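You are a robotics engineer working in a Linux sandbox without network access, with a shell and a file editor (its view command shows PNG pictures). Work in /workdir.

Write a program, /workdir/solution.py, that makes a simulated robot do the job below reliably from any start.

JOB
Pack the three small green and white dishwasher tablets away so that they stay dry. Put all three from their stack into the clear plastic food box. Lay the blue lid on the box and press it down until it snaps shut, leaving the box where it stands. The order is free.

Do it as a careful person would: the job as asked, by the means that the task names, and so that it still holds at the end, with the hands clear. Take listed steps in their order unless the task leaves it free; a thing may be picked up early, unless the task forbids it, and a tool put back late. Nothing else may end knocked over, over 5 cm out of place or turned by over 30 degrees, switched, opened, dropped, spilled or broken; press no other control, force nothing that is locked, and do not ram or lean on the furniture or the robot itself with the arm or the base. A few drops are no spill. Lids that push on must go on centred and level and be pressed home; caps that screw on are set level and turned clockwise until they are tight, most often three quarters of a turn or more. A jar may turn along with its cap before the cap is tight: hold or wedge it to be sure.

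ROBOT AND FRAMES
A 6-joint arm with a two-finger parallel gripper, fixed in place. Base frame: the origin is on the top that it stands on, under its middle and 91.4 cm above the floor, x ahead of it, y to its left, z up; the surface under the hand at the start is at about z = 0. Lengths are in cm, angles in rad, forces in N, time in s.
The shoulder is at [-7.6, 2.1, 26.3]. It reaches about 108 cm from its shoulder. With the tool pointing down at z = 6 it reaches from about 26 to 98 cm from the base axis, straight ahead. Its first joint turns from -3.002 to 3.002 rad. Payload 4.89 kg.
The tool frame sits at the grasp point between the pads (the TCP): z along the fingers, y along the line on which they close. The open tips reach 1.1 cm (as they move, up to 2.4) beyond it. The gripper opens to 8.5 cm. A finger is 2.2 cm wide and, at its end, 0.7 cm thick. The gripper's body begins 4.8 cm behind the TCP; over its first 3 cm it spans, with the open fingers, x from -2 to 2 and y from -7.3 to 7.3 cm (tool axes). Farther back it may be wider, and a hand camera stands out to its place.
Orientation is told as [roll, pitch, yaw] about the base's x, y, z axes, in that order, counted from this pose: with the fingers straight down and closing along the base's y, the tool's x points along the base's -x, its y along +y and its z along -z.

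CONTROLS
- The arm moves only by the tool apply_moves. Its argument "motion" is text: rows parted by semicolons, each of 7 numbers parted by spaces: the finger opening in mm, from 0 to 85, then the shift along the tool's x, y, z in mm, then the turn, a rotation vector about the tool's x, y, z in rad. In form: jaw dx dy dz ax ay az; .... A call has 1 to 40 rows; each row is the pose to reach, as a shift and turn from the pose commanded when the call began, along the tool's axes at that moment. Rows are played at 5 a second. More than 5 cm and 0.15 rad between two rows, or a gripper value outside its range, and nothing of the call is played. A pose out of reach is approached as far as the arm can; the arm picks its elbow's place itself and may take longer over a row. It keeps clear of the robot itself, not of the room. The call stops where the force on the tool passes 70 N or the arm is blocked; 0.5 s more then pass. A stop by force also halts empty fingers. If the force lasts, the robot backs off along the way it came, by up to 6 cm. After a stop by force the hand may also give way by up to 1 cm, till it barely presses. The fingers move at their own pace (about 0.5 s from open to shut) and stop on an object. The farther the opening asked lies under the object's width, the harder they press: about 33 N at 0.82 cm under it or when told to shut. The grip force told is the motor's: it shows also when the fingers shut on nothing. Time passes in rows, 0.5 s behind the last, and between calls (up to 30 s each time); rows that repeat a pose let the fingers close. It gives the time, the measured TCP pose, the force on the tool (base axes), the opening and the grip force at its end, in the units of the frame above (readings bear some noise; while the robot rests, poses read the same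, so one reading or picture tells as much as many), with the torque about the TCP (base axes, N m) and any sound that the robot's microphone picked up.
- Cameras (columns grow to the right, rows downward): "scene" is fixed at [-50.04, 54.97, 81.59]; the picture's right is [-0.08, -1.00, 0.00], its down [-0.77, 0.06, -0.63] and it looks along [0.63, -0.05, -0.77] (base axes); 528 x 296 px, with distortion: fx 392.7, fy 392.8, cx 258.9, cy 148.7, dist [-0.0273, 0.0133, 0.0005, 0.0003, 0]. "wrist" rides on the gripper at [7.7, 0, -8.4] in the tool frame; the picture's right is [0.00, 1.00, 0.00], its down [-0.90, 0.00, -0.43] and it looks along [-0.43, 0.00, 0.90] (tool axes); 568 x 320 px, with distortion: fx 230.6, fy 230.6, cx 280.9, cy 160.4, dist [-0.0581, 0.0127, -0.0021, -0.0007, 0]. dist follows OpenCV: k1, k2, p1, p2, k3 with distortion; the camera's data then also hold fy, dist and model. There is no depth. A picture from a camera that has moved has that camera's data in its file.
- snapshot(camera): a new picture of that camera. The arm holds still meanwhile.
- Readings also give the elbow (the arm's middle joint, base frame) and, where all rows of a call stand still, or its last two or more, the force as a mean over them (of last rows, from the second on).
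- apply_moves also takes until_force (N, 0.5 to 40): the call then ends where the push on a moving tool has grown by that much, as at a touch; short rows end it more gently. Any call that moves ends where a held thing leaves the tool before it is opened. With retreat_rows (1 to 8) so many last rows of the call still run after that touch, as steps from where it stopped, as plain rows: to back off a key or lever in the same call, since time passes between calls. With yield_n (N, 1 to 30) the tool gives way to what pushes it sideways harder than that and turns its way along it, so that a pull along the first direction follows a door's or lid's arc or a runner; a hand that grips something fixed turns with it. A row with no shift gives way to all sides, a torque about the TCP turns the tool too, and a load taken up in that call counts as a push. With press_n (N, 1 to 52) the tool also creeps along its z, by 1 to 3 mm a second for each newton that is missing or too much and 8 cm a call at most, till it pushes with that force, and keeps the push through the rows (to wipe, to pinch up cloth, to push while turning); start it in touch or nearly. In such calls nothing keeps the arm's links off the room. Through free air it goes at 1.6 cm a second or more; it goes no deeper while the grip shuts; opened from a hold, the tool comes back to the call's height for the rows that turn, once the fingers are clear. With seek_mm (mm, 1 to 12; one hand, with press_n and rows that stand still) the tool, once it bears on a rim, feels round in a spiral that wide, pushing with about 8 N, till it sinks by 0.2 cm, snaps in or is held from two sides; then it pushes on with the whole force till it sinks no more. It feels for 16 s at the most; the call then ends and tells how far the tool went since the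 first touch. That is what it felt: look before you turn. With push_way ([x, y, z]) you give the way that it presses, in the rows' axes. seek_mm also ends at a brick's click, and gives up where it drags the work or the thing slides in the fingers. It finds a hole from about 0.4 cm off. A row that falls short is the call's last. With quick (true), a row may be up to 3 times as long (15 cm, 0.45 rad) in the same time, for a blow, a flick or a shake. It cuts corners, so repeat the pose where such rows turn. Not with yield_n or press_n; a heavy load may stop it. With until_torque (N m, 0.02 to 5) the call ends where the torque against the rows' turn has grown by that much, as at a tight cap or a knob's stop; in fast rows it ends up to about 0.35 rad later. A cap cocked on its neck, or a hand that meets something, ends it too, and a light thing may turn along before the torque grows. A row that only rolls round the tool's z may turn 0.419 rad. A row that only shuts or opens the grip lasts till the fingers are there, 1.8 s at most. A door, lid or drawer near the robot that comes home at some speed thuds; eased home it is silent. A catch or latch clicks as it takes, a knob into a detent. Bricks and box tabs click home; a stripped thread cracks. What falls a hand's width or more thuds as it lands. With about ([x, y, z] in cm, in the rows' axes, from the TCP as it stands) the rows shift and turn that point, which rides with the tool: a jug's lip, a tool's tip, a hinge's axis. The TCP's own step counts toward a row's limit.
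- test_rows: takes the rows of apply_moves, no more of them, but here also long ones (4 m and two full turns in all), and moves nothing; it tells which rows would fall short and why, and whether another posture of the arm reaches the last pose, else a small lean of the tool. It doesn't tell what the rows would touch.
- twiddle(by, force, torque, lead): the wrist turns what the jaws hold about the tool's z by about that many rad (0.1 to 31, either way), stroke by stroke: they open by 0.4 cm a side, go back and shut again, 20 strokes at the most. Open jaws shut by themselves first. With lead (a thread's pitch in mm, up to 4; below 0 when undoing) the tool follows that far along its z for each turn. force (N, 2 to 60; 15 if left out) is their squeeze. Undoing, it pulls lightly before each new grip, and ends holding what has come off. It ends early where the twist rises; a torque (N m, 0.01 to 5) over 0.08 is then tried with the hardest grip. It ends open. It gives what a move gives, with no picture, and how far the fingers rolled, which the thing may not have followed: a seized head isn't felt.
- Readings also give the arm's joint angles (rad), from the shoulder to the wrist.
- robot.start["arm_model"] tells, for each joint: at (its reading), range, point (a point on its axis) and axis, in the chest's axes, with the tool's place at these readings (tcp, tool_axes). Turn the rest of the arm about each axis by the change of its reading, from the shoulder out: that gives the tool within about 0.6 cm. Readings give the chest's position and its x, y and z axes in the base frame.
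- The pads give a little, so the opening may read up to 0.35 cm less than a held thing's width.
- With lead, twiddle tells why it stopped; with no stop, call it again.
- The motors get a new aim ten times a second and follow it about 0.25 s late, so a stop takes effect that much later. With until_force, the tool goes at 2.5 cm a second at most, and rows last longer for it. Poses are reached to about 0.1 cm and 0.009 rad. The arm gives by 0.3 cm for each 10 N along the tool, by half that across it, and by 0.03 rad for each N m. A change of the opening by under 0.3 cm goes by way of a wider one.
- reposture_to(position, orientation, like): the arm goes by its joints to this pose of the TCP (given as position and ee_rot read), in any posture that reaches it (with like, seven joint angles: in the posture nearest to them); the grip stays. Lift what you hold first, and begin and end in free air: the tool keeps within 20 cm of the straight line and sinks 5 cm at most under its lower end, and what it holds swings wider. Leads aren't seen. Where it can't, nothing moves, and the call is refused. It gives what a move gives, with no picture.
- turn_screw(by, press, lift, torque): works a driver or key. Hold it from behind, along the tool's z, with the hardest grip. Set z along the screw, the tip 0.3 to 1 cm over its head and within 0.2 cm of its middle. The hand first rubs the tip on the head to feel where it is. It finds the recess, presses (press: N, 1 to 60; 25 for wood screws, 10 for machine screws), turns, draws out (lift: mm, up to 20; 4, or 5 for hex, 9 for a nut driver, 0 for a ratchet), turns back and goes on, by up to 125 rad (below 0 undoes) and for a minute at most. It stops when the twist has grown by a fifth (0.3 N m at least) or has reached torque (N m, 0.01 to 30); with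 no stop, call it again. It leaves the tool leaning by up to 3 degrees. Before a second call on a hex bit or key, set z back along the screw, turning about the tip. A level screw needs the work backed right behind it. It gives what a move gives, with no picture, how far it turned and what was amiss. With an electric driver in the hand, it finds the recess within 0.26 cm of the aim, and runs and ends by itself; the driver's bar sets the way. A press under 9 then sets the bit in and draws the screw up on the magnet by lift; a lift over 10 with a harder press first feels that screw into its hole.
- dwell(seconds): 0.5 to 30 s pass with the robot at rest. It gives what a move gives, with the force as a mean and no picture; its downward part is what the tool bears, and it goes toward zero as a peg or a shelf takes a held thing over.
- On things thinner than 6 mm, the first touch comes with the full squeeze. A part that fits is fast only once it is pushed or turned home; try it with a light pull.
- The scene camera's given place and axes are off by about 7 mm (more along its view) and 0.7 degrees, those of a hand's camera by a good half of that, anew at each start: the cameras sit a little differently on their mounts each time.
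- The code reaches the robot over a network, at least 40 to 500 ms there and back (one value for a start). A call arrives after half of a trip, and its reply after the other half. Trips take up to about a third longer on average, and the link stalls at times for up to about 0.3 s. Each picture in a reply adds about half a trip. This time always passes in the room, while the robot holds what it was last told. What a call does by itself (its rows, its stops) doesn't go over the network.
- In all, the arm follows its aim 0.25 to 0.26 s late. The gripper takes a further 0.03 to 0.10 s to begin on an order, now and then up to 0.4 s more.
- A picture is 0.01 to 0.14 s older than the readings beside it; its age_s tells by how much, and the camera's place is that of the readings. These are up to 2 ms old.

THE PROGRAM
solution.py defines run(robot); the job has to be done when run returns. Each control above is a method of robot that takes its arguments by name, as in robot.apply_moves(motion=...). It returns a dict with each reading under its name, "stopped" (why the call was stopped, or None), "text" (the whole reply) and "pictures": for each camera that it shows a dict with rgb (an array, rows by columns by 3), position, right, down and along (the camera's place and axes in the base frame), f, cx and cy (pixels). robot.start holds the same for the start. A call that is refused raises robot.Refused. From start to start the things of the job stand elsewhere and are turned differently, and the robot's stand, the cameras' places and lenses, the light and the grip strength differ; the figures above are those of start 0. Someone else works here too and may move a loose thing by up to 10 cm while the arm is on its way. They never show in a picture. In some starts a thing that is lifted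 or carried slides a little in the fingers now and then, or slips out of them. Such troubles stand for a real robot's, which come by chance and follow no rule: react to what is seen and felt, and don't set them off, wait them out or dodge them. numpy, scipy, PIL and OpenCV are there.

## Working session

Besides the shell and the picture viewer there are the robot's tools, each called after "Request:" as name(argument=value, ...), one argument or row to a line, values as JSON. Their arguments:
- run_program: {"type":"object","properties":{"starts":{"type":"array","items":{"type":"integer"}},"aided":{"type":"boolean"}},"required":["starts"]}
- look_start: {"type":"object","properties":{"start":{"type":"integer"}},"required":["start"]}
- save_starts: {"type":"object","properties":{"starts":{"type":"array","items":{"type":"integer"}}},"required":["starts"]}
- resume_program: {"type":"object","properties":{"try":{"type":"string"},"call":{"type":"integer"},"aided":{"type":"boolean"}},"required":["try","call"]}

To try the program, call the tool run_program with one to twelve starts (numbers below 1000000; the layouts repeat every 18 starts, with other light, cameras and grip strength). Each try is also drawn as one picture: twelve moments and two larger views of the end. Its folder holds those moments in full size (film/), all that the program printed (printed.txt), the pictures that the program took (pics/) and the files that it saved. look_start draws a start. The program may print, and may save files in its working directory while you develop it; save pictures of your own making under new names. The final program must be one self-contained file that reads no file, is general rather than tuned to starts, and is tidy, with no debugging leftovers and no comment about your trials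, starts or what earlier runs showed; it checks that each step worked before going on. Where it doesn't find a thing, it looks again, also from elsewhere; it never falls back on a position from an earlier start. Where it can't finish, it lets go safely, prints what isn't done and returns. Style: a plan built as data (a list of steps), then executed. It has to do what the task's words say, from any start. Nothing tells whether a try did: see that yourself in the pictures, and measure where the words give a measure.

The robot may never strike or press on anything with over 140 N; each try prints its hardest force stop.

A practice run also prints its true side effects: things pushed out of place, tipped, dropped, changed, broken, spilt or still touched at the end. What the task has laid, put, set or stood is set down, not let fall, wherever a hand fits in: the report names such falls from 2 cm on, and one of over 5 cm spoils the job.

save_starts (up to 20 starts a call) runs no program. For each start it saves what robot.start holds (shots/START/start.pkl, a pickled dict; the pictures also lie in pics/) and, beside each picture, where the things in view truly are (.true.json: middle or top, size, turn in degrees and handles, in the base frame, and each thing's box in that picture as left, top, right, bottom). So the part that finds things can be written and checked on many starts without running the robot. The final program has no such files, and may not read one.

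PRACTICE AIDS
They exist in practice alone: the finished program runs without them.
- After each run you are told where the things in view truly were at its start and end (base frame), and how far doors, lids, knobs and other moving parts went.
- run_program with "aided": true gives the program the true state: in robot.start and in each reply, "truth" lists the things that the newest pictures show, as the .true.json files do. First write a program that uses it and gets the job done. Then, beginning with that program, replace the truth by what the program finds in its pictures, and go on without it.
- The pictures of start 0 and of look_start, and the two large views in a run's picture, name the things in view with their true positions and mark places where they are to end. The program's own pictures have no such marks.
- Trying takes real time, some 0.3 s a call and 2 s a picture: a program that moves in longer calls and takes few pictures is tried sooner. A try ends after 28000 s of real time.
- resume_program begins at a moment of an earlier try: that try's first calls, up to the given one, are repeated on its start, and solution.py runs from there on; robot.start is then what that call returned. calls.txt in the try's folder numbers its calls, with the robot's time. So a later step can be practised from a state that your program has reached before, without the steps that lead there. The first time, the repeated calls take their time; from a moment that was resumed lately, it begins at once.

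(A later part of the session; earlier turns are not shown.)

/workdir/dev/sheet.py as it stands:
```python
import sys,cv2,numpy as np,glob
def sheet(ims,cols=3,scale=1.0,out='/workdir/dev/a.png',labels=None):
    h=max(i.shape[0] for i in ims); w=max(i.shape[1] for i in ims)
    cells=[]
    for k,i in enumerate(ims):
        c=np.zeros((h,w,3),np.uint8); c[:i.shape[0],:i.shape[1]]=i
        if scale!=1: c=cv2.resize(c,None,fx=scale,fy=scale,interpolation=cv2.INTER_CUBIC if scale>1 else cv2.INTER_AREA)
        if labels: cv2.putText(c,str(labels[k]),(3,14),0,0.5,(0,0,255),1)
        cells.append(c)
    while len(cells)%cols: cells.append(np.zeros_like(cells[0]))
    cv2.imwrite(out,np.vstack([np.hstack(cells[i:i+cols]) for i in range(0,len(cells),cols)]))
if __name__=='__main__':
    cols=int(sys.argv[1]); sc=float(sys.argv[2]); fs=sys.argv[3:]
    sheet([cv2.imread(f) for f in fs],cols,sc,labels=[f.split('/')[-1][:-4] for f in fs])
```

```bash
cd /workdir && cut -c1-250 runs/035_start2/trace.txt | sed -n 120,200p; sed -n 355,390p dev/part2.py
```

```text
86 t143 move<pick_up_lid<lay_lid 13 rows 3 [59.82, 66.18, 4.94] [0.0, 0.002, 0.782] [-0.4, -0.5, 0.1] 2.64 0.1  
87 t144 settle<pick_up_lid<lay_lid 1 rows  [59.8, 66.16, 5.07] [0.0, 0.002, 0.782] [1.3, -0.5, 0.2] 2.64 0.1  
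88 t144 settle<pick_up_lid<lay_lid 1 rows  [59.71, 66.18, 5.05] [0.0, 0.002, 0.782] [0.0, -0.7, -0.5] 2.64 0.1  
89 t145 move<pick_up_lid<lay_lid 2 rows  [59.72, 66.19, 4.73] [0.0, 0.002, 0.782] [-0.3, 0.0, -0.2] 2.64 0.1  
90 t147 grasp<pick_up_lid<lay_lid 4 rows  [59.73, 66.2, 4.77] [0.0, 0.002, 0.782] [0.1, 1.1, 1.4] 1.18 27.1  
!! STALE box (lid) by 3.9
91 t150 move<carry_lid<hook_lid_on 10 rows  [59.6, 66.1, 13.48] [0.0, 0.002, 0.782] [0.1, 0.2, -1.2] 1.18 26.7  
92 PIC 23 wrist dish [48.3, 51.8, 1.2] -119.0 t0 | dish [40.4, 56.5, 1.2] -119.0 t0 | dish [44.5, 54.3, 1.2] -119.0 t0 | food [44.2, 54.2, 3.0] 151.0 t0 | lid [61.9, 62.3, 10.6] -135.0 t0
!! While trying to lay the lid on the box: the lid sits badly in the fingers.
93 t151 move<carry_lid<put_back 2 rows  [59.6, 66.19, 14.4] [0.0, 0.002, 0.782] [-0.3, -0.5, -0.4] 1.18 27.1  
94 t153 move<carry_lid<put_back 6 rows  [67.55, 63.42, 5.76] [0.0, 0.0, 1.142] [0.2, 0.0, -0.6] 1.18 26.6  
95 t154 move<put_back<recover 1 rows 2 [67.54, 63.44, 5.56] [0.0, 0.0, 1.142] [-0.2, 0.2, 0.0] 1.18 26.6  
96 t157 move<put_back<recover 11 rows 1.5 [67.34, 63.4, 4.77] [0.0, 0.0, 1.142] [-0.2, -0.1, -0.2] 1.18 26.8 stopped in row 11: the force on the tool changed by as much  
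97 t158 release<let_go<put_back 6 rows  [67.35, 63.4, 4.77] [0.002, 0.0, 1.147] [-0.7, 0.3, -1.0] 1.67 0.1  
98 t161 move<let_go<put_back 8 rows  [67.53, 63.49, 12.52] [0.0, 0.0, 1.147] [-0.2, 0.2, -1.1] 1.67 0.0  
99 t162 move<rise<recover 5 rows  [67.5, 63.38, 19.92] [0.0, 0.0, 1.147] [0.6, 0.2, -0.3] 1.67 0.1  
100 t165 move<travel<locate 11 rows  [64.63, 64.36, 21.87] [0.002, 0.0, 2.424] [-0.1, -0.9, -0.5] 1.67 0.1  
101 PIC 24 wrist dish [48.3, 51.8, 1.2] -119.0 t0 | dish [40.4, 56.5, 1.2] -119.0 t0 | dish [44.5, 54.3, 1.2] -119.0 t0 | food [44.2, 54.2, 3.0] 151.0 t0 | lid [70.8, 60.7, 1.8] -114.0 t0
     see_lid (70.87 60.77 1.90 y65.4 t0.0)
102 t167 move<travel<locate 4 rows  [69.42, 61.67, 14.87] [0.007, -0.001, 2.714] [-0.4, -0.1, -0.6] 1.67 0.0  
103 PIC 25 wrist dish [48.3, 51.8, 1.2] -119.0 t0 | dish [40.4, 56.5, 1.2] -119.0 t0 | dish [44.5, 54.3, 1.2] -119.0 t0 | food [44.2, 54.2, 3.0] 151.0 t0 | lid [70.8, 60.7, 1.8] -114.0 t0
     see_lid (70.92 60.80 1.90 y65.6 t0.0)
104 t171 move<travel<locate 14 rows  [49.56, 55.66, 12.37] [-0.005, 0.005, 1.066] [0.5, -0.5, -0.3] 1.67 0.1  
105 PIC 26 wrist dish [48.3, 51.8, 1.2] -119.0 t0 | dish [40.4, 56.5, 1.2] -119.0 t0 | dish [44.5, 54.3, 1.2] -119.0 t0 | food [44.2, 54.2, 3.0] 151.0 t0 | lid [70.8, 60.7, 1.8] -114.0 t0
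     see_box (44.30 54.20 -0.00 y-29.2 t0.0)
106 t173 move<travel<locate 3 rows  [46.68, 58.01, 12.35] [-0.005, 0.005, 1.066] [-0.4, 0.0, -0.1] 1.67 0.1  
107 PIC 27 wrist dish [48.3, 51.8, 1.2] -119.0 t0 | dish [40.4, 56.5, 1.2] -119.0 t0 | dish [44.5, 54.3, 1.2] -119.0 t0 | food [44.2, 54.2, 3.0] 151.0 t0 | lid [70.8, 60.7, 1.8] -114.0 t0
     see_box (44.29 54.22 -0.00 y-29.3 t0.0)
108 t176 move<travel<locate 13 rows  [72.61, 60.18, 14.79] [-0.004, 0.0, -0.421] [-0.6, 0.7, 0.0] 1.67 0.1  
109 PIC 28 wrist dish [48.3, 51.8, 1.2] -119.0 t0 | dish [40.4, 56.5, 1.2] -119.0 t0 | dish [44.5, 54.3, 1.2] -119.0 t0 | food [44.2, 54.2, 3.0] 151.0 t0 | lid [70.8, 60.7, 1.8] -114.0 t0
     see_lid (70.85 60.77 1.90 y65.7 t0.0)
110 t178 set_opening<pick_up_lid<lay_lid 3 rows  [72.59, 60.19, 14.83] [-0.004, 0.0, -0.421] [0.2, 0.1, 0.0] 5.87 0.0  
111 t182 move<travel<pick_up_lid 15 rows  [66.83, 51.48, 10.18] [0.002, 0.001, -1.99] [0.4, -0.2, 0.2] 5.87 0.1  
112 t184 move<pick_up_lid<lay_lid 20 rows 3 [66.94, 51.56, 7.25] [0.002, 0.001, -1.99] [0.2, 0.6, 0.1] 5.87 0.1 stopped in row 10: the force on the tool changed by as much  
113 t186 move<pick_up_lid<lay_lid 3 rows  [66.44, 51.58, 10.07] [0.002, -0.007, -1.999] [0.6, -0.8, 1.0] 5.87 0.1  
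!! While trying to lay the lid on the box: the hand met something on its way to the lid.
114 t187 move<rise<recover 6 rows  [66.52, 51.55, 19.96] [0.002, -0.007, -1.999] [-0.4, -0.3, 0.1] 5.87 0.1  
115 t190 move<travel<locate 11 rows  [69.83, 61.71, 21.9] [-0.007, -0.003, -0.822] [-0.1, -0.3, 0.5] 5.87 0.0  
116 PIC 29 wrist dish [48.3, 51.8, 1.2] -119.0 t0 | dish [40.4, 56.5, 1.2] -119.0 t0 | dish [44.5, 54.3, 1.2] -119.0 t0 | food [44.2, 54.2, 3.0] 151.0 t0 | lid [70.8, 60.7, 1.8] -114.0 t0
     see_lid (70.87 60.78 1.90 y65.5 t0.0)
117 t192 move<travel<locate 5 rows  [72.36, 60.15, 14.93] [-0.006, 0.004, -0.431] [-1.0, 0.6, 0.4] 5.87 0.1  
118 PIC 30 wrist dish [48.3, 51.8, 1.2] -119.0 t0 | dish [40.4, 56.5, 1.2] -119.0 t0 | dish [44.5, 54.3, 1.2] -119.0 t0 | food [44.2, 54.2, 3.0] 151.0 t0 | lid [70.8, 60.7, 1.8] -114.0 t0
     see_lid (70.88 60.79 1.90 y65.7 t0.0)
119 t196 move<travel<locate 13 rows  [46.44, 58.15, 12.47] [0.004, 0.003, 1.06] [-0.1, -1.2, -0.1] 5.87 0.1  
120 PIC 31 wrist dish [48.3, 51.8, 1.2] -119.0 t0 | dish [40.4, 56.5, 1.2] -119.0 t0 | dish [44.5, 54.3, 1.2] -119.0 t0 | food [44.2, 54.2, 3.0] 151.0 t0 | lid [70.8, 60.7, 1.8] -114.0 t0
     see_box (44.28 54.22 -0.00 y-29.2 t0.0)
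121 t199 move<travel<locate 13 rows  [72.45, 60.08, 14.86] [-0.003, 0.002, -0.428] [0.0, 0.5, 1.1] 5.87 0.1  
122 PIC 32 wrist dish [48.3, 51.8, 1.2] -119.0 t0 | dish [40.4, 56.5, 1.2] -119.0 t0 | dish [44.5, 54.3, 1.2] -119.0 t0 | food [44.2, 54.2, 3.0] 151.0 t0 | lid [70.8, 60.7, 1.8] -114.0 t0
     see_lid (70.87 60.81 1.90 y65.7 t0.0)
123 t203 move<travel<pick_up_lid 15 rows  [66.58, 51.53, 10.11] [-0.006, -0.009, -1.997] [-0.2, 0.2, 0.5] 5.87 0.1  
124 t205 move<pick_up_lid<lay_lid 20 rows 3 [66.65, 51.55, 7.33] [0.0, -0.007, -1.997] [-0.1, 0.4, -0.4] 5.87 0.0 stopped in row 9: the force on the tool changed by as much a 
125 t206 move<pick_up_lid<lay_lid 3 rows  [66.55, 51.59, 10.35] [-0.004, 0.002, -1.997] [-0.6, 0.5, -0.5] 5.87 0.0  
!! While trying to lay the lid on the box: the hand met something on its way to the lid.
126 t208 move<rise<recover 6 rows  [66.62, 51.67, 20.11] [-0.004, 0.002, -1.997] [0.1, 0.8, 0.5] 5.87 0.0  
127 t211 move<travel<locate 11 rows  [69.89, 61.66, 22.14] [0.0, 0.0, -0.822] [0.1, -0.1, 0.0] 5.87 0.1  
128 PIC 33 wrist dish [48.3, 51.8, 1.2] -119.0 t0 | dish [40.4, 56.5, 1.2] -119.0 t0 | dish [44.5, 54.3, 1.2] -119.0 t0 | food [44.2, 54.2, 3.0] 151.0 t0 | lid [70.8, 60.7, 1.8] -114.0 t0
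     see_lid (70.89 60.78 1.90 y65.5 t0.0)
129 t213 move<travel<locate 5 rows  [72.3, 60.03, 15.19] [0.0, 0.004, -0.429] [0.9, 0.2, -1.6] 5.87 0.1  
130 PIC 34 wrist dish [48.3, 51.8, 1.2] -119.0 t0 | dish [40.4, 56.5, 1.2] -119.0 t0 | dish [44.5, 54.3, 1.2] -119.0 t0 | food [44.2, 54.2, 3.0] 151.0 t0 | lid [70.8, 60.7, 1.8] -114.0 t0
     see_lid (70.89 60.77 1.90 y65.7 t0.0)
131 t216 move<travel<locate 13 rows  [46.42, 58.08, 12.6] [-0.001, -0.002, 1.058] [-0.4, -0.3, 0.2] 5.87 0.1  
132 PIC 35 wrist dish [48.3, 51.8, 1.2] -119.0 t0 | dish [40.4, 56.5, 1.2] -119.0 t0 | dish [44.5, 54.3, 1.2] -119.0 t0 | food [44.2, 54.2, 3.0] 151.0 t0 | lid [70.8, 60.7, 1.8] -114.0 t0
     see_box (44.30 54.21 -0.00 y-29.3 t0.0)
133 t220 move<travel<locate 13 rows  [72.38, 59.96, 15.09] [-0.002, 0.003, -0.424] [0.0, -0.2, 0.8] 5.87 0.0  
134 PIC 36 wrist dish [48.3, 51.8, 1.2] -119.0 t0 | dish [40.4, 56.5, 1.2] -119.0 t0 | dish [44.5, 54.3, 1.2] -119.0 t0 | food [44.2, 54.2, 3.0] 151.0 t0 | lid [70.8, 60.7, 1.8] -114.0 t0
     see_lid (70.89 60.79 1.90 y65.7 t0.0)
135 t224 move<travel<pick_up_lid 15 rows  [66.6, 51.63, 10.19] [0.004, 0.0, -1.991] [-0.7, 0.5, -0.1] 5.87 0.1  
136 t227 move<pick_up_lid<lay_lid 20 rows 3 [66.69, 51.5, 6.83] [0.004, 0.0, -1.99] [0.9, -0.3, -0.9] 5.87 0.1 stopped in row 11: the force on the tool changed by as much  
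137 t228 move<pick_up_lid<lay_lid 3 rows  [66.67, 51.68, 10.15] [-0.005, 0.0, -1.998] [0.0, 0.2, 0.0] 5.87 0.0  
!! While trying to lay the lid on the box: the hand met something on its way to the lid.
138 t230 move<rise<recover 6 rows  [66.69, 51.42, 19.97] [-0.005, 0.0, -1.998] [-0.9, -0.2, 0.4] 5.87 0.1  
139 t232 move<travel<locate 11 rows  [70.02, 61.66, 22.04] [0.0, 0.002, -0.819] [-0.5, -0.4, 0.4] 5.87 0.1  
140 PIC 37 wrist dish [48.3, 51.8, 1.2] -119.0 t0 | dish [40.4, 56.5, 1.2] -119.0 t0 | dish [44.5, 54.3, 1.2] -119.0 t0 | food [44.2, 54.2, 3.0] 151.0 t0 | lid [70.8, 60.7, 1.8] -114.0 t0
     see_lid (70.90 60.81 1.90 y65.6 t0.0)
141 t234 move<travel<locate 5 rows  [72.5, 60.09, 15.11] [0.002, 0.007, -0.433] [-0.1, 0.1, 0.3] 5.87 0.1  
142 PIC 38 wrist dish [48.3, 51.8, 1.2] -119.0 t0 | dish [40.4, 56.5, 1.2] -119.0 t0 | dish [44.5, 54.3, 1.2] -119.0 t0 | food [44.2, 54.2, 3.0] 151.0 t0 | lid [70.8, 60.7, 1.8] -114.0 t0
     see_lid (70.88 60.80 1.90 y65.6 t0.0)
143 t238 move<travel<locate 13 rows  [46.5, 58.06, 12.51] [0.002, 0.0, 1.054] [0.4, 0.8, 0.4] 5.87 0.0  
144 PIC 39 wrist dish [48.3, 51.8, 1.2] -119.0 t0 | dish [40.4, 56.5, 1.2] -119.0 t0 | dish [44.5, 54.3, 1.2] -119.0 t0 | food [44.2, 54.2, 3.0] 151.0 t0 | lid [70.8, 60.7, 1.8] -114.0 t0
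     see_box (44.26 54.21 -0.00 y-29.3 t0.0)
145 t241 move<travel<locate 13 rows  [72.48, 60.11, 15.09] [-0.001, 0.007, -0.429] [0.1, -0.6, 0.4] 5.87 0.2  
    def locate_box(self):
        self.locate("box", self.box, self.see_box, lambda box: self.box_views(box)[0])

    def tablets_in_box(self):
        """Those that the last picture shows there and those known to lie under them, in the box's frame."""
        seen = [Tablet(inv(self.box) @ tablet.pose, tablet.size)
                for tablet in find_tablets(self.view, self.had_mishap) if self.is_in_box(tablet)]
        under = [old for old in self.packed if any(tablet.lies_on(old) for tablet in seen)]
        return seen + under[:max(0, len(self.packed) - len(seen))]

    def check_box(self):
        """Looks into the box, from its other side too if a tablet seems to be missing."""
        self.locate_box()
        inside = self.tablets_in_box()
        if len(inside) < len(self.packed):
            self.arm.travel(self.box_views(self.box)[1])
            self.see_box(self.look())
            inside = max(inside, self.tablets_in_box(), key=len)
        self.packed = inside

    def find_box_and_stack(self):
        self.check_box()
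        if self.see_tablet(self.view) is None:
            self.locate_tablet()

    def line_up_camera(self):
        """Measures how the hand's camera sits on its mount, by viewing the lid from two sides."""
        def high_view(lid):
            return self.viewpoints(self.arm.outward(lid) @ shift(x=-7), height=22, ahead=8)[0]
        lid = self.locate("lid", self.lid, self.see_lid, high_view)
        views = [self.view]
        for pose in self.viewpoints(self.arm.outward(lid), height=self.arm.TRAVEL_HEIGHT, ahead=5):
            self.arm.travel(pose)
            views.append(self.look())
        self.arm.travel(high_view(lid))
        views.append(self.look())
```

```bash
cd /workdir && sed -n 1,290p dev/part1.py
```

```text
"""Pack three dishwasher tablets into the clear food box and snap its lid shut.

Things are found by fitting their outlines to the pictures. The lid is wider than the gripper, so
it is pinched by one of its end tabs, or by its raised rim where no tab can be reached. It has only
a millimetre of play on the box, so it is hooked on aslant, first over one end and then over one
side, which lines box and lid up with each other. Then the closed fingers press on its middle.

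Lengths are in cm and angles in rad. A pose is a 4 x 4 matrix, in the base frame unless told.
"""
from dataclasses import dataclass
from functools import partial
from itertools import chain, combinations, product
from typing import Callable

import cv2
import numpy as np
from numpy.linalg import inv, norm
from scipy.spatial.transform import Rotation

# ------------------------------------------------------------------------------------ geometry


def shift(x=0.0, y=0.0, z=0.0):
    pose = np.eye(4)
    pose[:3, 3] = x, y, z
    return pose


def turn(x=0.0, y=0.0, z=0.0):
    """The pose turned by this rotation vector."""
    pose = np.eye(4)
    pose[:3, :3] = cv2.Rodrigues(np.array([x, y, z], float))[0]
    return pose


def from_vector(vector):
    return shift(*vector[:3]) @ turn(*vector[3:])


def to_vector(pose):
    return np.r_[pose[:3, 3], Rotation.from_matrix(pose[:3, :3]).as_rotvec()]


def transform(pose, points):
    return np.asarray(points, float) @ pose[:3, :3].T + pose[:3, 3]


def place_of(pose):
    return pose[:3, 3]


def yaw_of(pose):
    """The heading of the pose's y axis, counted from the base's y axis."""
    return np.arctan2(-pose[0, 1], pose[1, 1])


def tilt_of(pose):
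    return np.arccos(min(1.0, abs(pose[2, 2])))


def at_height(pose, z):
    return shift(z=z - pose[2, 3]) @ pose


def levelled(pose, z):
    return shift(pose[0, 3], pose[1, 3], z) @ turn(z=yaw_of(pose))


def apart(a, b):
    """The distance between two poses, seen from above."""
    return norm(a[:2, 3] - b[:2, 3])


def wrap(angle, period=2 * np.pi):
    return (angle + period / 2) % period - period / 2


def facing_like(pose, other):
    """Of the two equal poses of an oblong thing, the one that faces more like the other pose."""
    return pose if pose[:3, 0] @ other[:3, 0] >= 0 else pose @ turn(z=np.pi)


def both_ways(pose):
    return [pose, pose @ turn(z=np.pi)]


def block(xs, ys, zs):
    return np.array(list(product(xs, ys, zs)), float)


def ring(half_length, half_width, radius, z):
    """Points round a level rectangle with rounded corners."""
    angle = (np.linspace(0, 1, 9) + np.arange(4)[:, None]).ravel() * np.pi / 2
    side = np.repeat([[1, 1], [-1, 1], [-1, -1], [1, -1]], 9, axis=0)
    xy = side * [half_length - radius, half_width - radius] + radius * np.c_[np.cos(angle), np.sin(angle)]
    return np.c_[xy, np.full(len(xy), z)]


def gap_to(points, pose, half_length, half_width):
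    """How far the points lie outside a rectangle, seen from above; negative inside it."""
    over = abs(transform(inv(pose), points)[..., :2]) - [half_length, half_width]
    return norm(np.maximum(over, 0), axis=-1) + np.minimum(over.max(axis=-1), 0)


# ---------------------------------------------------------------------------------- the things

TABLETS = 3
TABLET_SIZE = (3.6, 2.6, 1.6)
TABLET_GREEN = np.vstack([ring(1.77, 1.27, 0.33, 0.62), ring(1.79, 1.29, 0.35, 0.25)])

# The box's frame lies on the counter under its middle, with x along its length.
BOX_HALF = (8.1, 4.5)
BOX_HEIGHT = 6.1
BOX_FLOOR = 0.4
BOX_OUTSIDE = np.vstack([ring(8.07, 4.48, 2.55, 5.95), ring(8.07, 4.48, 2.55, 5.35), ring(6.8, 3.25, 1.8, 0.1)])
BOX_BOTTOM = ring(6.76, 3.18, 1.8, 0.1)

# The lid's frame lies in the middle of its underside, which rests on the box's rim when shut.
LID_HALF = (8.5, 4.9)
LID_INSIDE_HALF = (8.2, 4.6)
LID_SKIRT = 0.9
LID_TABS = 1.9
LID_PANEL = 0.41
LID_RIM_WIDTH = 1.2
LID_TAB_WIDTH = 5.0
LID_OUTSIDE = np.vstack([ring(8.46 - inset, 4.85 - inset, 2.95 - inset, z) for inset, z in
                         [(0, -0.9), (0, 0.52), (0.08, 0.65), (0.25, 0.73), (0.5, 0.77)]])
LID_BODY = np.vstack([ring(*LID_HALF, 2.95, z) for z in (-LID_TABS, 0.8)]
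                     + [block(np.linspace(-8.5, 8.5, 9), np.linspace(-4.5, 4.5, 5), [-LID_SKIRT])[5:-5]])


@dataclass
class Tablet:
    """A tablet's middle, with z up, and its size along that pose's axes."""
    pose: np.ndarray
    size: tuple = TABLET_SIZE

    @property
    def foot(self):
        return self.pose[2, 3] - self.size[2] / 2

    @property
    def corners(self):
        return transform(self.pose, block(*[(-s / 2, s / 2) for s in self.size]))

    def lies_on(self, other):
        return self.foot > other.foot + 0.8 and apart(self.pose, other.pose) < 2.8

    def rest_on_pile(self):
        """Evens out the measured height if the tablet lies on the counter or on other tablets."""
        on_side = self.size != TABLET_SIZE
        layer = 0.0 if on_side else max(0, round(self.foot / TABLET_SIZE[2])) * TABLET_SIZE[2]
        if self.foot < 0 or abs(self.foot - layer) < (1.2 if on_side else 0.55):
            self.pose = at_height(self.pose, layer + self.size[2] / 2)


# --------------------------------------------------------------------------------- the gripper

DOWN = np.diag([-1.0, 1.0, -1.0, 1.0])
CAMERA_OFFSET = 7.7
CAMERA_BODY = block((3, 10), (-3, 3), (-11, -6.5))


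def tip_reach(opening):
    """How far the finger tips stand out beyond the TCP."""
    return np.interp(opening, [0, 1.5, 4, 6, 8.5], [2.39, 2.43, 2.26, 1.9, 1.09])


def hand_parts(opening):
    """The gripper as convex parts, each given by its corners in the tool's frame."""
    tip, pad = tip_reach(opening), opening / 2
    waist = block((-1.2, 1.2), (pad, pad + 1.6), [tip - 3.3])
    knuckle = block((-1.9, 1.9), (pad, pad + 3.3), [tip - 4.9])
    finger = np.vstack([block((-1.1, 1.1), (pad, pad + 1.1), [tip]), waist])
    links = np.vstack([knuckle, block((-2, 2), (0.5, 7.3), [-6.5])])
    side = [finger, np.vstack([waist, knuckle]), links]
    return side + [part * [1, -1, 1] for part in side] + [block((-2.8, 2.8), (-4, 4), (-7, -6.5))]


def room(points, obstacles):
    """The least distance from the points to upright blocks: (pose, half length, half width, top)."""
    return min((np.maximum(gap_to(points, pose, length, width), points[:, 2] - top).min()
                for pose, length, width, top in obstacles), default=np.inf)


def hand_points(opening):
    """Points all over the gripper and its camera, in the tool's frame."""
    pairs = [pair for part in hand_parts(opening) + [CAMERA_BODY] for pair in combinations(part, 2)]
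    return np.vstack([np.linspace(a, b, 6) for a, b in pairs])


# ---------------------------------------------------------------------------------- perception


class View:
    """A picture with its camera, its colour measures and the part of it that nothing hides."""

    def __init__(self, picture, mount=np.eye(4), hidden=()):
        self.nominal = shift(*picture["position"])
        axes = np.array([picture[key] for key in ("right", "down", "along")], float).T
        self.nominal[:3, :3] = Rotation.from_matrix(axes).as_matrix()
        self.camera = self.nominal @ mount
        self.matrix = np.array([[picture["f"], 0, picture["cx"]],
                                [0, picture.get("fy", picture["f"]), picture["cy"]], [0, 0, 1]], float)
        self.dist = np.array(picture.get("dist", np.zeros(5)), float)
        rgb = cv2.GaussianBlur(np.asarray(picture["rgb"], np.float32), (0, 0), 0.6)
        red, green, blue = cv2.split(rgb)
        self.blueness = blue - red
        self.greenness = green - red
        self.paleness = blue / (red + 5)
        self.whiteness = 2 * rgb.min(axis=2) - rgb.max(axis=2)
        self.is_blue = (blue > 1.25 * red + 6) & (blue > 1.12 * green)
        self.is_green = (green > 1.13 * red + 4) & (green > 1.06 * blue) & (green < 1.75 * blue)
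        blocked = np.ones(red.shape, bool)
        blocked[2:-2, 2:-2] = False
        for points in hidden:
            blocked |= self.cover(points, margin=4)
        self.clear = ~blocked

    def rays(self, points, camera=None):
        local = transform(inv(self.camera if camera is None else camera), points)
        return local[:, :2] / np.maximum(local[:, 2:], 0.5)

    def project(self, points, camera=None):
        x, y = np.clip(self.rays(points, camera), -3, 3).T
        k1, k2, p1, p2, k3 = self.dist
        r2 = np.minimum(x * x + y * y, 2.5)
        gain = 1 + r2 * (k1 + r2 * (k2 + r2 * k3))
        bent = np.c_[x * gain + 2 * p1 * x * y + p2 * (r2 + 2 * x * x),
                     y * gain + p1 * (r2 + 2 * y * y) + 2 * p2 * x * y]
        return bent * np.diag(self.matrix)[:2] + self.matrix[:2, 2]

    def on_plane(self, pixels, z):
        """Where the pixels' rays meet the level plane at this height."""
        flat = cv2.undistortPoints(np.asarray(pixels, float).reshape(-1, 1, 2), self.matrix, self.dist)[:, 0]
        way = np.c_[flat, np.ones(len(flat))] @ self.camera[:3, :3].T
        return place_of(self.camera) + way * (z - self.camera[2, 3]) / np.minimum(way[:, 2:], -0.05)

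    def cover(self, points, margin=0):
        """The pixels that a convex body covers."""
        mask = np.zeros(self.blueness.shape, np.uint8)
        hull = cv2.convexHull(np.round(self.project(points)).astype(np.int32))
        cv2.fillConvexPoly(mask, hull, 1)
        if margin:
            cv2.polylines(mask, [hull], True, 1, 2 * margin)
        return mask > 0

    def share(self, mask, points):
        """The share of a convex body's unhidden pixels that lies in the mask."""
        covered = self.cover(points) & self.clear
        return mask[covered].mean() if covered.any() else 0.0

    @staticmethod
    def sample(image, pixels):
        xy = np.asarray(pixels, np.float32).reshape(len(pixels), -1, 2)
        values = cv2.remap(np.asarray(image, np.float32), xy, None, cv2.INTER_LINEAR)
        return values.reshape(np.shape(pixels)[:-1])


@dataclass
class Edges:
    """Points of a thing's outline, in its own frame, and the picture's edges that match them."""
    view: View
    points: np.ndarray
    pixels: np.ndarray
    normals: np.ndarray
    visible: int
    total: int

    def misfit(self, pose, camera=None):
        return np.sum((self.view.project(transform(pose, self.points), camera) - self.pixels) * self.normals, axis=1)


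@dataclass
class Fit:
    pose: np.ndarray
    match: float
    seen: float


def trace(view, pose, body, image, least_step, reach, wanted=None):
    """Search along a convex body's outline for the edges at which the image falls outwards."""
    rays = view.rays(transform(pose, body))
    hull = cv2.convexHull(rays.astype(np.float32), returnPoints=False)[:, 0]
    hull = np.r_[hull, hull[0]]
    length = np.r_[0, np.cumsum(norm(np.diff(rays[hull], axis=0), axis=1))]
    count = int(np.clip(length[-1] * view.matrix[0, 0] / 3, 24, 240))
    spots = np.linspace(0, length[-1], count, endpoint=False)
    points = np.column_stack([np.interp(spots, length, column) for column in body[hull].T])
    pixels = view.project(transform(pose, points))
```

```bash
cd /workdir && sed -n 290,545p dev/part1.py
```

```text
    pixels = view.project(transform(pose, points))
    along = np.roll(pixels, -1, axis=0) - np.roll(pixels, 1, axis=0)
    along /= norm(along, axis=1, keepdims=True) + 1e-9
    normals = along[:, ::-1] * [1, -1]
    normals *= np.sign(np.sum(normals * (pixels - pixels.mean(axis=0))))

    offsets = np.arange(-reach - 1, reach + 1.01, 0.5)
    lines = pixels[:, None] + offsets[:, None] * normals[:, None]
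    profile = np.mean([view.sample(image, lines + k * along[:, None]) for k in (-1, 0, 1)], axis=0)
    clear = view.sample(view.clear, lines) > 0.99
    fall = (profile[:, :-4] - profile[:, 4:]) * (clear[:, :-4] & clear[:, 4:])
    offsets = offsets[2:-2]
    best = np.clip(np.argmax(fall * np.exp(-0.5 * (offsets / reach) ** 2), axis=1), 1, len(offsets) - 2)
    before, peak, after = (fall[np.arange(count), best + k] for k in (-1, 0, 1))
    fine = np.clip((before - after) / np.minimum(2 * (before - 2 * peak + after), -1e-6), -1, 1)
    found = pixels + (offsets[best] + fine / 2)[:, None] * normals

    used = np.ones(count, bool) if wanted is None else wanted(points)
    visible = used & clear[:, clear.shape[1] // 2]
    good = visible & (peak > least_step)
    return Edges(view, points[good], found[good], normals[good], visible.sum(), used.sum())


def solve(misfit, start, spread, softness):
    """Robust least squares for parameters that are expected to be zero, within their spread."""
    values = np.array(start, float)
    for _ in range(3):
        error = misfit(values)
        slope = np.column_stack([(misfit(values + step) - error) / 1e-4 for step in 1e-4 * np.eye(len(values))])
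        weighted = slope.T / (1 + (error / softness) ** 2) / softness ** 2
        values -= np.linalg.solve(weighted @ slope + np.diag(spread ** -2.0), weighted @ error + values / spread ** 2)
    return values


def fit(tracer, view, start, spread, reaches):
    """Move a thing from its start pose until its outline lies on the picture's edges."""
    change = np.zeros(6)
    for reach in reaches:
        edges = tracer(view, start @ from_vector(change), reach)
        if sum(len(e.points) for e in edges) < 8:
            return Fit(start, 0.0, 0.0)
        change = solve(lambda v: np.concatenate([e.misfit(start @ from_vector(v)) for e in edges]),
                       change, np.array(spread, float), max(0.6, reach / 3))
    pose = start @ from_vector(change)
    edges = tracer(view, pose, 3)
    visible = sum(e.visible for e in edges)
    matched = sum(np.sum(abs(e.misfit(pose)) < 1.1) for e in edges)
    return Fit(pose, matched / max(visible, 1), visible / max(sum(e.total for e in edges), 1))


STANDING = (3, 3, 1e-4, 1e-4, 1e-4, 0.5)
LEVEL = (3, 3, 2, 1e-4, 1e-4, 0.5)
LOOSE = (3, 3, 3, 0.4, 0.4, 0.5)


def lid_edges(view, pose, reach):
    def beside_tabs(points):
        return abs(points[:, 1]) > 2.8
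    return [trace(view, pose, LID_OUTSIDE, view.blueness, 14, reach, beside_tabs)]


def box_edges(view, pose, reach):
    paleness = np.minimum(view.paleness, 1.1)
    return [trace(view, pose, BOX_OUTSIDE, paleness, 0.015, reach),
            trace(view, pose, BOX_BOTTOM, -paleness, 0.012, reach)]


def green_edges(view, pose, reach):
    """The brighter surroundings bleed into the green, so its edges are taken a little further out."""
    edges = trace(view, pose, TABLET_GREEN, view.greenness, 8, reach)
    edges.pixels += 0.33 * edges.normals
    return [edges]


def blobs(mask, least_area):
    """The outer borders of the mask's patches."""
    borders, _ = cv2.findContours(mask.astype(np.uint8), cv2.RETR_EXTERNAL, cv2.CHAIN_APPROX_NONE)
    return [border[:, 0] for border in borders if cv2.contourArea(border) >= least_area]


def rectangle(view, border, z):
    """The smallest rectangle round a patch taken to lie at this height: pose, length, width."""
    (x, y), (a, b), degrees = cv2.minAreaRect(view.on_plane(border, z)[:, :2].astype(np.float32))
    return shift(x, y, z) @ turn(z=np.radians(degrees if a >= b else degrees + 90)), max(a, b), min(a, b)


def find_lid(view):
    """The lid's pose, whether it lies flat or leans on something, or None."""
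    fits = []
    guesses = [(LID_TABS, 0, LEVEL), (BOX_HEIGHT, 0, LEVEL), (4, 0, LOOSE), (4, 0.7, LOOSE), (4, -0.7, LOOSE)]
    for border, (z, roll, spread) in product(blobs(view.is_blue & view.clear, 300), guesses):
        start, length, width = rectangle(view, border, z)
        if 11 < length < 23 and 4 < width < 15:
            found = fit(lid_edges, view, start @ turn(x=roll), spread, (20, 14, 8, 5, 3, 2, 2))
            blue = view.share(view.is_blue, transform(found.pose, LID_OUTSIDE))
            if found.match > 0.8 and found.seen > 0.55 and blue > 0.75 and -1 < found.pose[2, 3] < 11:
                fits.append((found.match + 0.03 * (spread is LEVEL), found.pose))
    return max(fits, key=lambda entry: entry[0])[1] if fits else None


def lid_leads(view):
    """Where the lid seems to stand on the counter, judged from afar or from a part of it."""
    patches = [rectangle(view, border, LID_TABS) for border in blobs(view.is_blue & view.clear, 150)]
    fits = [fit(lid_edges, view, start, STANDING, (8, 5, 3, 2))
            for start, length, width in patches if 8 < length < 24 and 7 < width < 15]
    return [found.pose for found in fits if found.match > 0.85 and found.seen > 0.4]


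def refit_box(view, start):
    """The box's pose if it stands close to this one, or None."""
    found = fit(box_edges, view, start, STANDING, (8, 5, 3, 2))
    return found.pose if found.match > 0.55 and found.seen > 0.5 else None


def box_stands_at(view, pose):
    """Whether the box is still at this pose, for which a poor view from close up will do."""
    found = fit(box_edges, view, pose, STANDING, (8, 5, 3, 2))
    return found.match > 0.35 and apart(found.pose, pose) < 0.4


def box_candidates(view, around, cell=0.3, span=45):
    """Poses at which a plan view of the picture shows the box's pale rim and its darker bottom."""
    steps = np.arange(-span, span, cell)
    x, y = np.meshgrid(around[0] + steps, around[1] + steps)
    usable = view.clear & ~cv2.dilate(view.is_blue.astype(np.uint8), np.ones((7, 7), np.uint8)).astype(bool)
    layers = []
    for outline, sign, step in ((BOX_OUTSIDE[:36], -1.0, 0.05), (BOX_BOTTOM, 1.0, 0.03)):
        pixels = view.project(np.c_[x.ravel(), y.ravel(), np.full(x.size, outline[0, 2])]).reshape(*x.shape, 2)
        plan = cv2.GaussianBlur(view.sample(view.paleness, pixels), (0, 0), 1.0)
        valid = cv2.erode((view.sample(usable, pixels) > 0.99).astype(np.uint8), np.ones((5, 5), np.uint8))
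        rise_y, rise_x = np.gradient(3 * plan)
        scale = sign * valid / np.maximum(np.hypot(rise_x, rise_y), step)
        layers.append((outline, np.float32(rise_x * scale), np.float32(rise_y * scale)))
    yaws = np.radians(np.arange(0, 180, 4))
    half = int(11 / cell)
    scores = np.zeros((len(yaws), *x.shape), np.float32)
    for (k, yaw), (outline, rise_x, rise_y) in product(enumerate(yaws), layers):
        inside = np.zeros((2 * half + 1,) * 2, np.uint8)
        corners = (transform(turn(z=yaw), outline)[:, :2] / cell + half) * 16
        cv2.fillConvexPoly(inside, np.round(corners).astype(np.int32), 255, cv2.LINE_AA, 4)
        out_y, out_x = np.gradient(-np.float32(inside))
        total = np.hypot(out_x, out_y).sum()
        scores[k] += (cv2.filter2D(rise_x, -1, out_x) + cv2.filter2D(rise_y, -1, out_y)) / total
    best = scores.max(axis=0)
    for _ in range(4):
        spot = np.unravel_index(np.argmax(best), best.shape)
        yield shift(x[spot], y[spot]) @ turn(z=yaws[np.argmax(scores[:, spot[0], spot[1]])])
        best[np.hypot(x - x[spot], y - y[spot]) < 3] = -np.inf


def find_box(view):
    """The pose of the open box, or None."""
    middle = view.on_plane([view.matrix[:2, 2] * [1, 0.8]], 0)[0]
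    fits = [fit(box_edges, view, start, STANDING, (4, 3, 2)) for start in box_candidates(view, middle)]
    fits = [found for found in fits if found.match > 0.55 and found.seen > 0.5
            and view.share(view.is_blue, transform(found.pose, BOX_OUTSIDE)) < 0.3]
    return max(fits, key=lambda found: found.match).pose if fits else None


def distinct(view, fits):
    """Of these pairs of a score and a tablet, the best tablets that do not overlap in the picture."""
    tablets, taken = [], np.zeros_like(view.clear)
    for _, tablet in sorted(fits, key=lambda entry: -entry[0]):
        if view.share(taken, tablet.corners) < 0.4:
            tablets.append(tablet)
            taken |= view.cover(tablet.corners)
    return tablets


def green_starts(view, border, z):
    """Poses from which to fit tablets to a green patch. A large patch may be several that touch."""
    start, length, width = rectangle(view, border, z + 0.5)
    if 2.4 < length < 5.6 and 1.6 < width < 4.6:
        yield from (start @ shift(z=-0.5) @ turn(z=k * np.pi / 2) for k in range(1 + (length < 1.2 * width)))
    if 4.6 < length < 11.5 and 2.2 < width < 7.5 and z < TABLET_SIZE[2]:
        ends = product((1.6 - length / 2, length / 2 - 1.6), {0, 1.5 - width / 2, width / 2 - 1.5}, range(4))
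        yield from (start @ shift(x, y, -0.5) @ turn(z=k * np.pi / 4) for x, y, k in ends)


def upright_fits(view, border):
    """The ways in which an upright tablet explains this green patch, or a part of it."""
    for z in (0.8, 2.4, 4.0, BOX_HEIGHT + 0.8):
        for start in green_starts(view, border, z):
            found = fit(green_edges, view, start, LEVEL, (6, 4, 2, 2))
            green = view.share(view.is_green, transform(found.pose, TABLET_GREEN * [0.75, 0.7, 1]))
            if found.match > 0.7 and found.seen > 0.6 and green > 0.9 and -1 < found.pose[2, 3] < 7.6:
                yield found.match, Tablet(found.pose)


def find_upright_tablets(view):
    """The tablets that show their green top. A patch that they do not fill is something else."""
    tablets = []
    faces = cv2.morphologyEx((view.is_green & view.clear).astype(np.uint8), cv2.MORPH_OPEN, np.ones((5, 5), np.uint8))
    for border in blobs(faces, 50):
        if np.all(border > 3) and np.all(border < np.subtract(faces.shape[::-1], 4)):
            found = distinct(view, upright_fits(view, border))
            if sum(faces[view.cover(tablet.corners)].sum() for tablet in found) > 0.6 * cv2.contourArea(border):
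                tablets += found
    return tablets


def toppled_fits(view, border):
    """The ways in which a toppled tablet explains this white patch: as its face, or as half of a side."""
    for size in (TABLET_SIZE, (3.6, 1.6, 2.6), (2.6, 1.6, 3.6)):
        on_side = size != TABLET_SIZE
        white = ring(size[0] / 2 - 0.05, 0.37 if on_side else 1.25, 0.2, size[2] / 2 - 0.05) + [0, 0.4 * on_side, 0]
        start, length, width = rectangle(view, border, size[2])
        from_above = apart(start, view.camera) < 0.8 * view.camera[2, 3]
        if not (from_above and 0.8 < length / size[0] < 1.5 and -0.5 < width - np.ptp(white[:, 1]) < 1.6):
            continue

        def edges(view, pose, reach):
            return [trace(view, pose, white, view.whiteness, 12, reach)]
        for side in both_ways(start):
            found = fit(edges, view, side @ shift(y=-0.4 * on_side, z=-size[2] / 2), LEVEL, (6, 4, 2, 2))
            green = view.share(view.is_green, transform(found.pose, white * [1, -1, 1]))
            likely = found.match > 0.6 and green > 0.6 if on_side else found.match > 0.8 and green < 0.1
            if likely and found.seen > 0.7 and -1.2 < found.pose[2, 3] - size[2] / 2 < 4:
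                yield found.match, Tablet(found.pose, size)


def find_toppled_tablets(view, upright):
    """The tablets that lie on a side or with their white face up."""
    free = view.clear.copy()
    for tablet in upright:
        free &= ~view.cover(np.vstack([tablet.corners, tablet.corners * [1, 1, 0]]), margin=1)
    patches = [border for level in range(120, 250, 25) for border in blobs(free & (view.whiteness > level), 25)]
    return distinct(view, [found for border in patches for found in toppled_fits(view, border)])


def find_tablets(view, toppled_too):
    upright = find_upright_tablets(view)
    return upright + (find_toppled_tablets(view, upright) if toppled_too else [])


def calibrate(views, lid):
    """The hand camera's error on its mount, from views of the lid standing on the counter.

    Gives the mount's correction, the lid's pose and the worst view's median misfit in pixels.
    """
    def poses(values):
        return lid @ from_vector(values[:6]), from_vector(values[6:])

    def misfits(values):
        pose, mount = poses(values)
        return [e.misfit(pose, e.view.nominal @ mount) for e in edges]
    spread = np.r_[STANDING, [0.2] * 3, [0.003] * 3]
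    values = np.zeros(12)
    for reach in (24, 12, 6, 3, 2):
        pose, mount = poses(values)
        for view in views:
            view.camera = view.nominal @ mount
        edges = [lid_edges(view, pose, reach)[0] for view in views]
        values = solve(lambda v: np.concatenate(misfits(v)), values, spread, max(0.6, reach / 3))
    pose, mount = poses(values)
    return mount, pose, max(np.median(abs(error)) if len(error) > 20 else np.inf for error in misfits(values))
```

```bash
cd /workdir && ls runs/035_start2 runs/035_start2/film; cat dev/dl.py | head -30; cat dev/debug.py
```

```text
runs/035_start2:
calls.txt
film
film.png
log.pkl
pics
printed.txt
solution.py
trace.txt

runs/035_start2/film:
00_0s.png
01_17s.png
02_35s.png
03_60s.png
04_82s.png
05_104s.png
06_131s.png
07_157s.png
08_199s.png
09_251s.png
10_302s.png
11_361s.png
import sys,pickle,time,glob; sys.path.insert(0,'/workdir/dev')
import importlib.util, types
src=open('/workdir/dev/part1.py').read()+open('/workdir/dev/part2.py').read()
exec(compile(src,'sol','exec'))
from sheet import sheet
def f(p): return None if p is None else '(%.2f %.2f %.2f y%.1f t%.1f)' % (*p[:3, 3], np.degrees(wrap(yaw_of(p), np.pi)), np.degrees(tilt_of(p)))
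def load(run): return pickle.load(open(f'/workdir/runs/{run}/log.pkl','rb'))
def mk(l,hide=True):
    if l['cam']=='scene': return View(l['pic'])
    hidden=[transform(l['pose'],q) for q in hand_parts(l['jaw'])]
    if l['load'] and hide:
        n,p=l['load']
        hidden.append(transform(l['pose']@p,LID_OUTSIDE) if n=='lid' else Tablet(l['pose']@p,1.3*np.array(TABLET_SIZE)).corners)
    return View(l['pic'],l['mount'],hidden)
def img(l,v=None):
    im=np.array(l['pic']['rgb'])[:,:,::-1].copy()
    if v is not None:
        c,_=cv2.findContours((~v.clear).astype(np.uint8),cv2.RETR_LIST,cv2.CHAIN_APPROX_NONE); cv2.drawContours(im,c,-1,(0,255,255),1)
    return im
def true(l,name):
    return [shift(*t['centre'])@turn(z=np.radians(t['yaw'])) for t in l['truth'] or [] if t['name']==name and 'centre' in t and t.get('yaw') is not None]
if __name__=='__main__':
    L=load(sys.argv[1]); ids=[int(a) for a in sys.argv[2:]]
    sheet([img(L[i],mk(L[i])) for i in ids],min(3,len(ids)),labels=ids)


# ---- development only
import pickle, sys
_LOG = []
def _f(p): return None if p is None else '(%.2f %.2f %.2f y%.1f t%.1f)' % (*p[:3, 3], np.degrees(wrap(yaw_of(p), np.pi)), np.degrees(tilt_of(p)))
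def _tr(r): return ' | '.join('%s %s %s t%s' % (t['name'][:4], t['centre'], t.get('yaw'), t.get('tilt')) for t in r.get('truth') or [] if 'centre' in t and t['name'] in ('lid', 'food box', 'dishwasher tablet') and t.get('yaw') is not None)
_out = []
def _p(*a): _out.append(' '.join(str(x) for x in a))
class _Robot:
    def __init__(s, robot): s.r = robot; s.start = robot.start; s.Refused = robot.Refused; s.n = 0; s.pics = 0
    def apply_moves(s, **k):
        r = s.r.apply_moves(**k); s.n += 1; s.last = r
        fr = sys._getframe(1); names = []
        while fr and len(names) < 5: names += [fr.f_code.co_name] * (fr.f_code.co_name != '_dropping'); fr = fr.f_back
        extra = [x for x in r if 'reach' in x or x == 'heard']
        _p(s.n, 't%.0f' % r['t'], '<'.join(names[1:4]), k['motion'].count(';') + 1, 'rows', k.get('until_force', ''), r['position'], r['ee_rot'], r['wrist_force'], r['gripper_width'], r['gripper_force'], (r['stopped'] or '')[:60], [(x, r[x]) for x in extra] or '')
        return r
    def snapshot(s, **k):
        r = s.r.snapshot(**k); s.n += 1
        job = _JOB[0]
        _LOG.append(dict(n=s.n, cam=k['camera'], pic=r['pictures'][k['camera']], pose=job.arm.pose, jaw=job.arm.width, mount=job.mount, truth=r.get('truth'), load=job.arm.load and (job.arm.load.name, job.arm.load.pose.copy())))
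        _p(s.n, 'PIC', len(_LOG) - 1, k['camera'], _tr(r))
        return r
_JOB = []
def _wrap(name, show):
    inner = getattr(Job, name)
    def outer(self, *a):
        r = inner(self, *a); _p('    ', name, show(self, r)); return r
    setattr(Job, name, outer)
_wrap('see_lid', lambda j, r: _f(r))
_wrap('see_box', lambda j, r: _f(r))
_wrap('see_tablet', lambda j, r: [_f(t.pose) + str(t.size) for t in j.loose])
_wrap('check_box', lambda j, r: [_f(t.pose) for t in j.packed])
_wrap('free_slot', lambda j, r: r)
_wrap('measure_held_lid', lambda j, r: (np.round(to_vector(DOWN @ j.arm.load.pose), 3).tolist(), _f(j.arm.pose @ j.arm.load.pose)))
_wrap('line_up_camera', lambda j, r: np.round(to_vector(j.mount) * [1, 1, 1, 57, 57, 57], 2))
_init = Job.__init__
def _new_init(self, robot): _init(self, robot); _JOB[:] = [self]
Job.__init__ = _new_init
_run = run
_print = print
def print(*a): _p('!!', *a); _print(*a)
def run(robot):
    _LOG.clear(); _out.clear()
    try: _run(_Robot(robot))
    finally:
        pickle.dump(_LOG, open('log.pkl', 'wb')); open('trace.txt', 'w').write('\n'.join(_out) + '\n')
```

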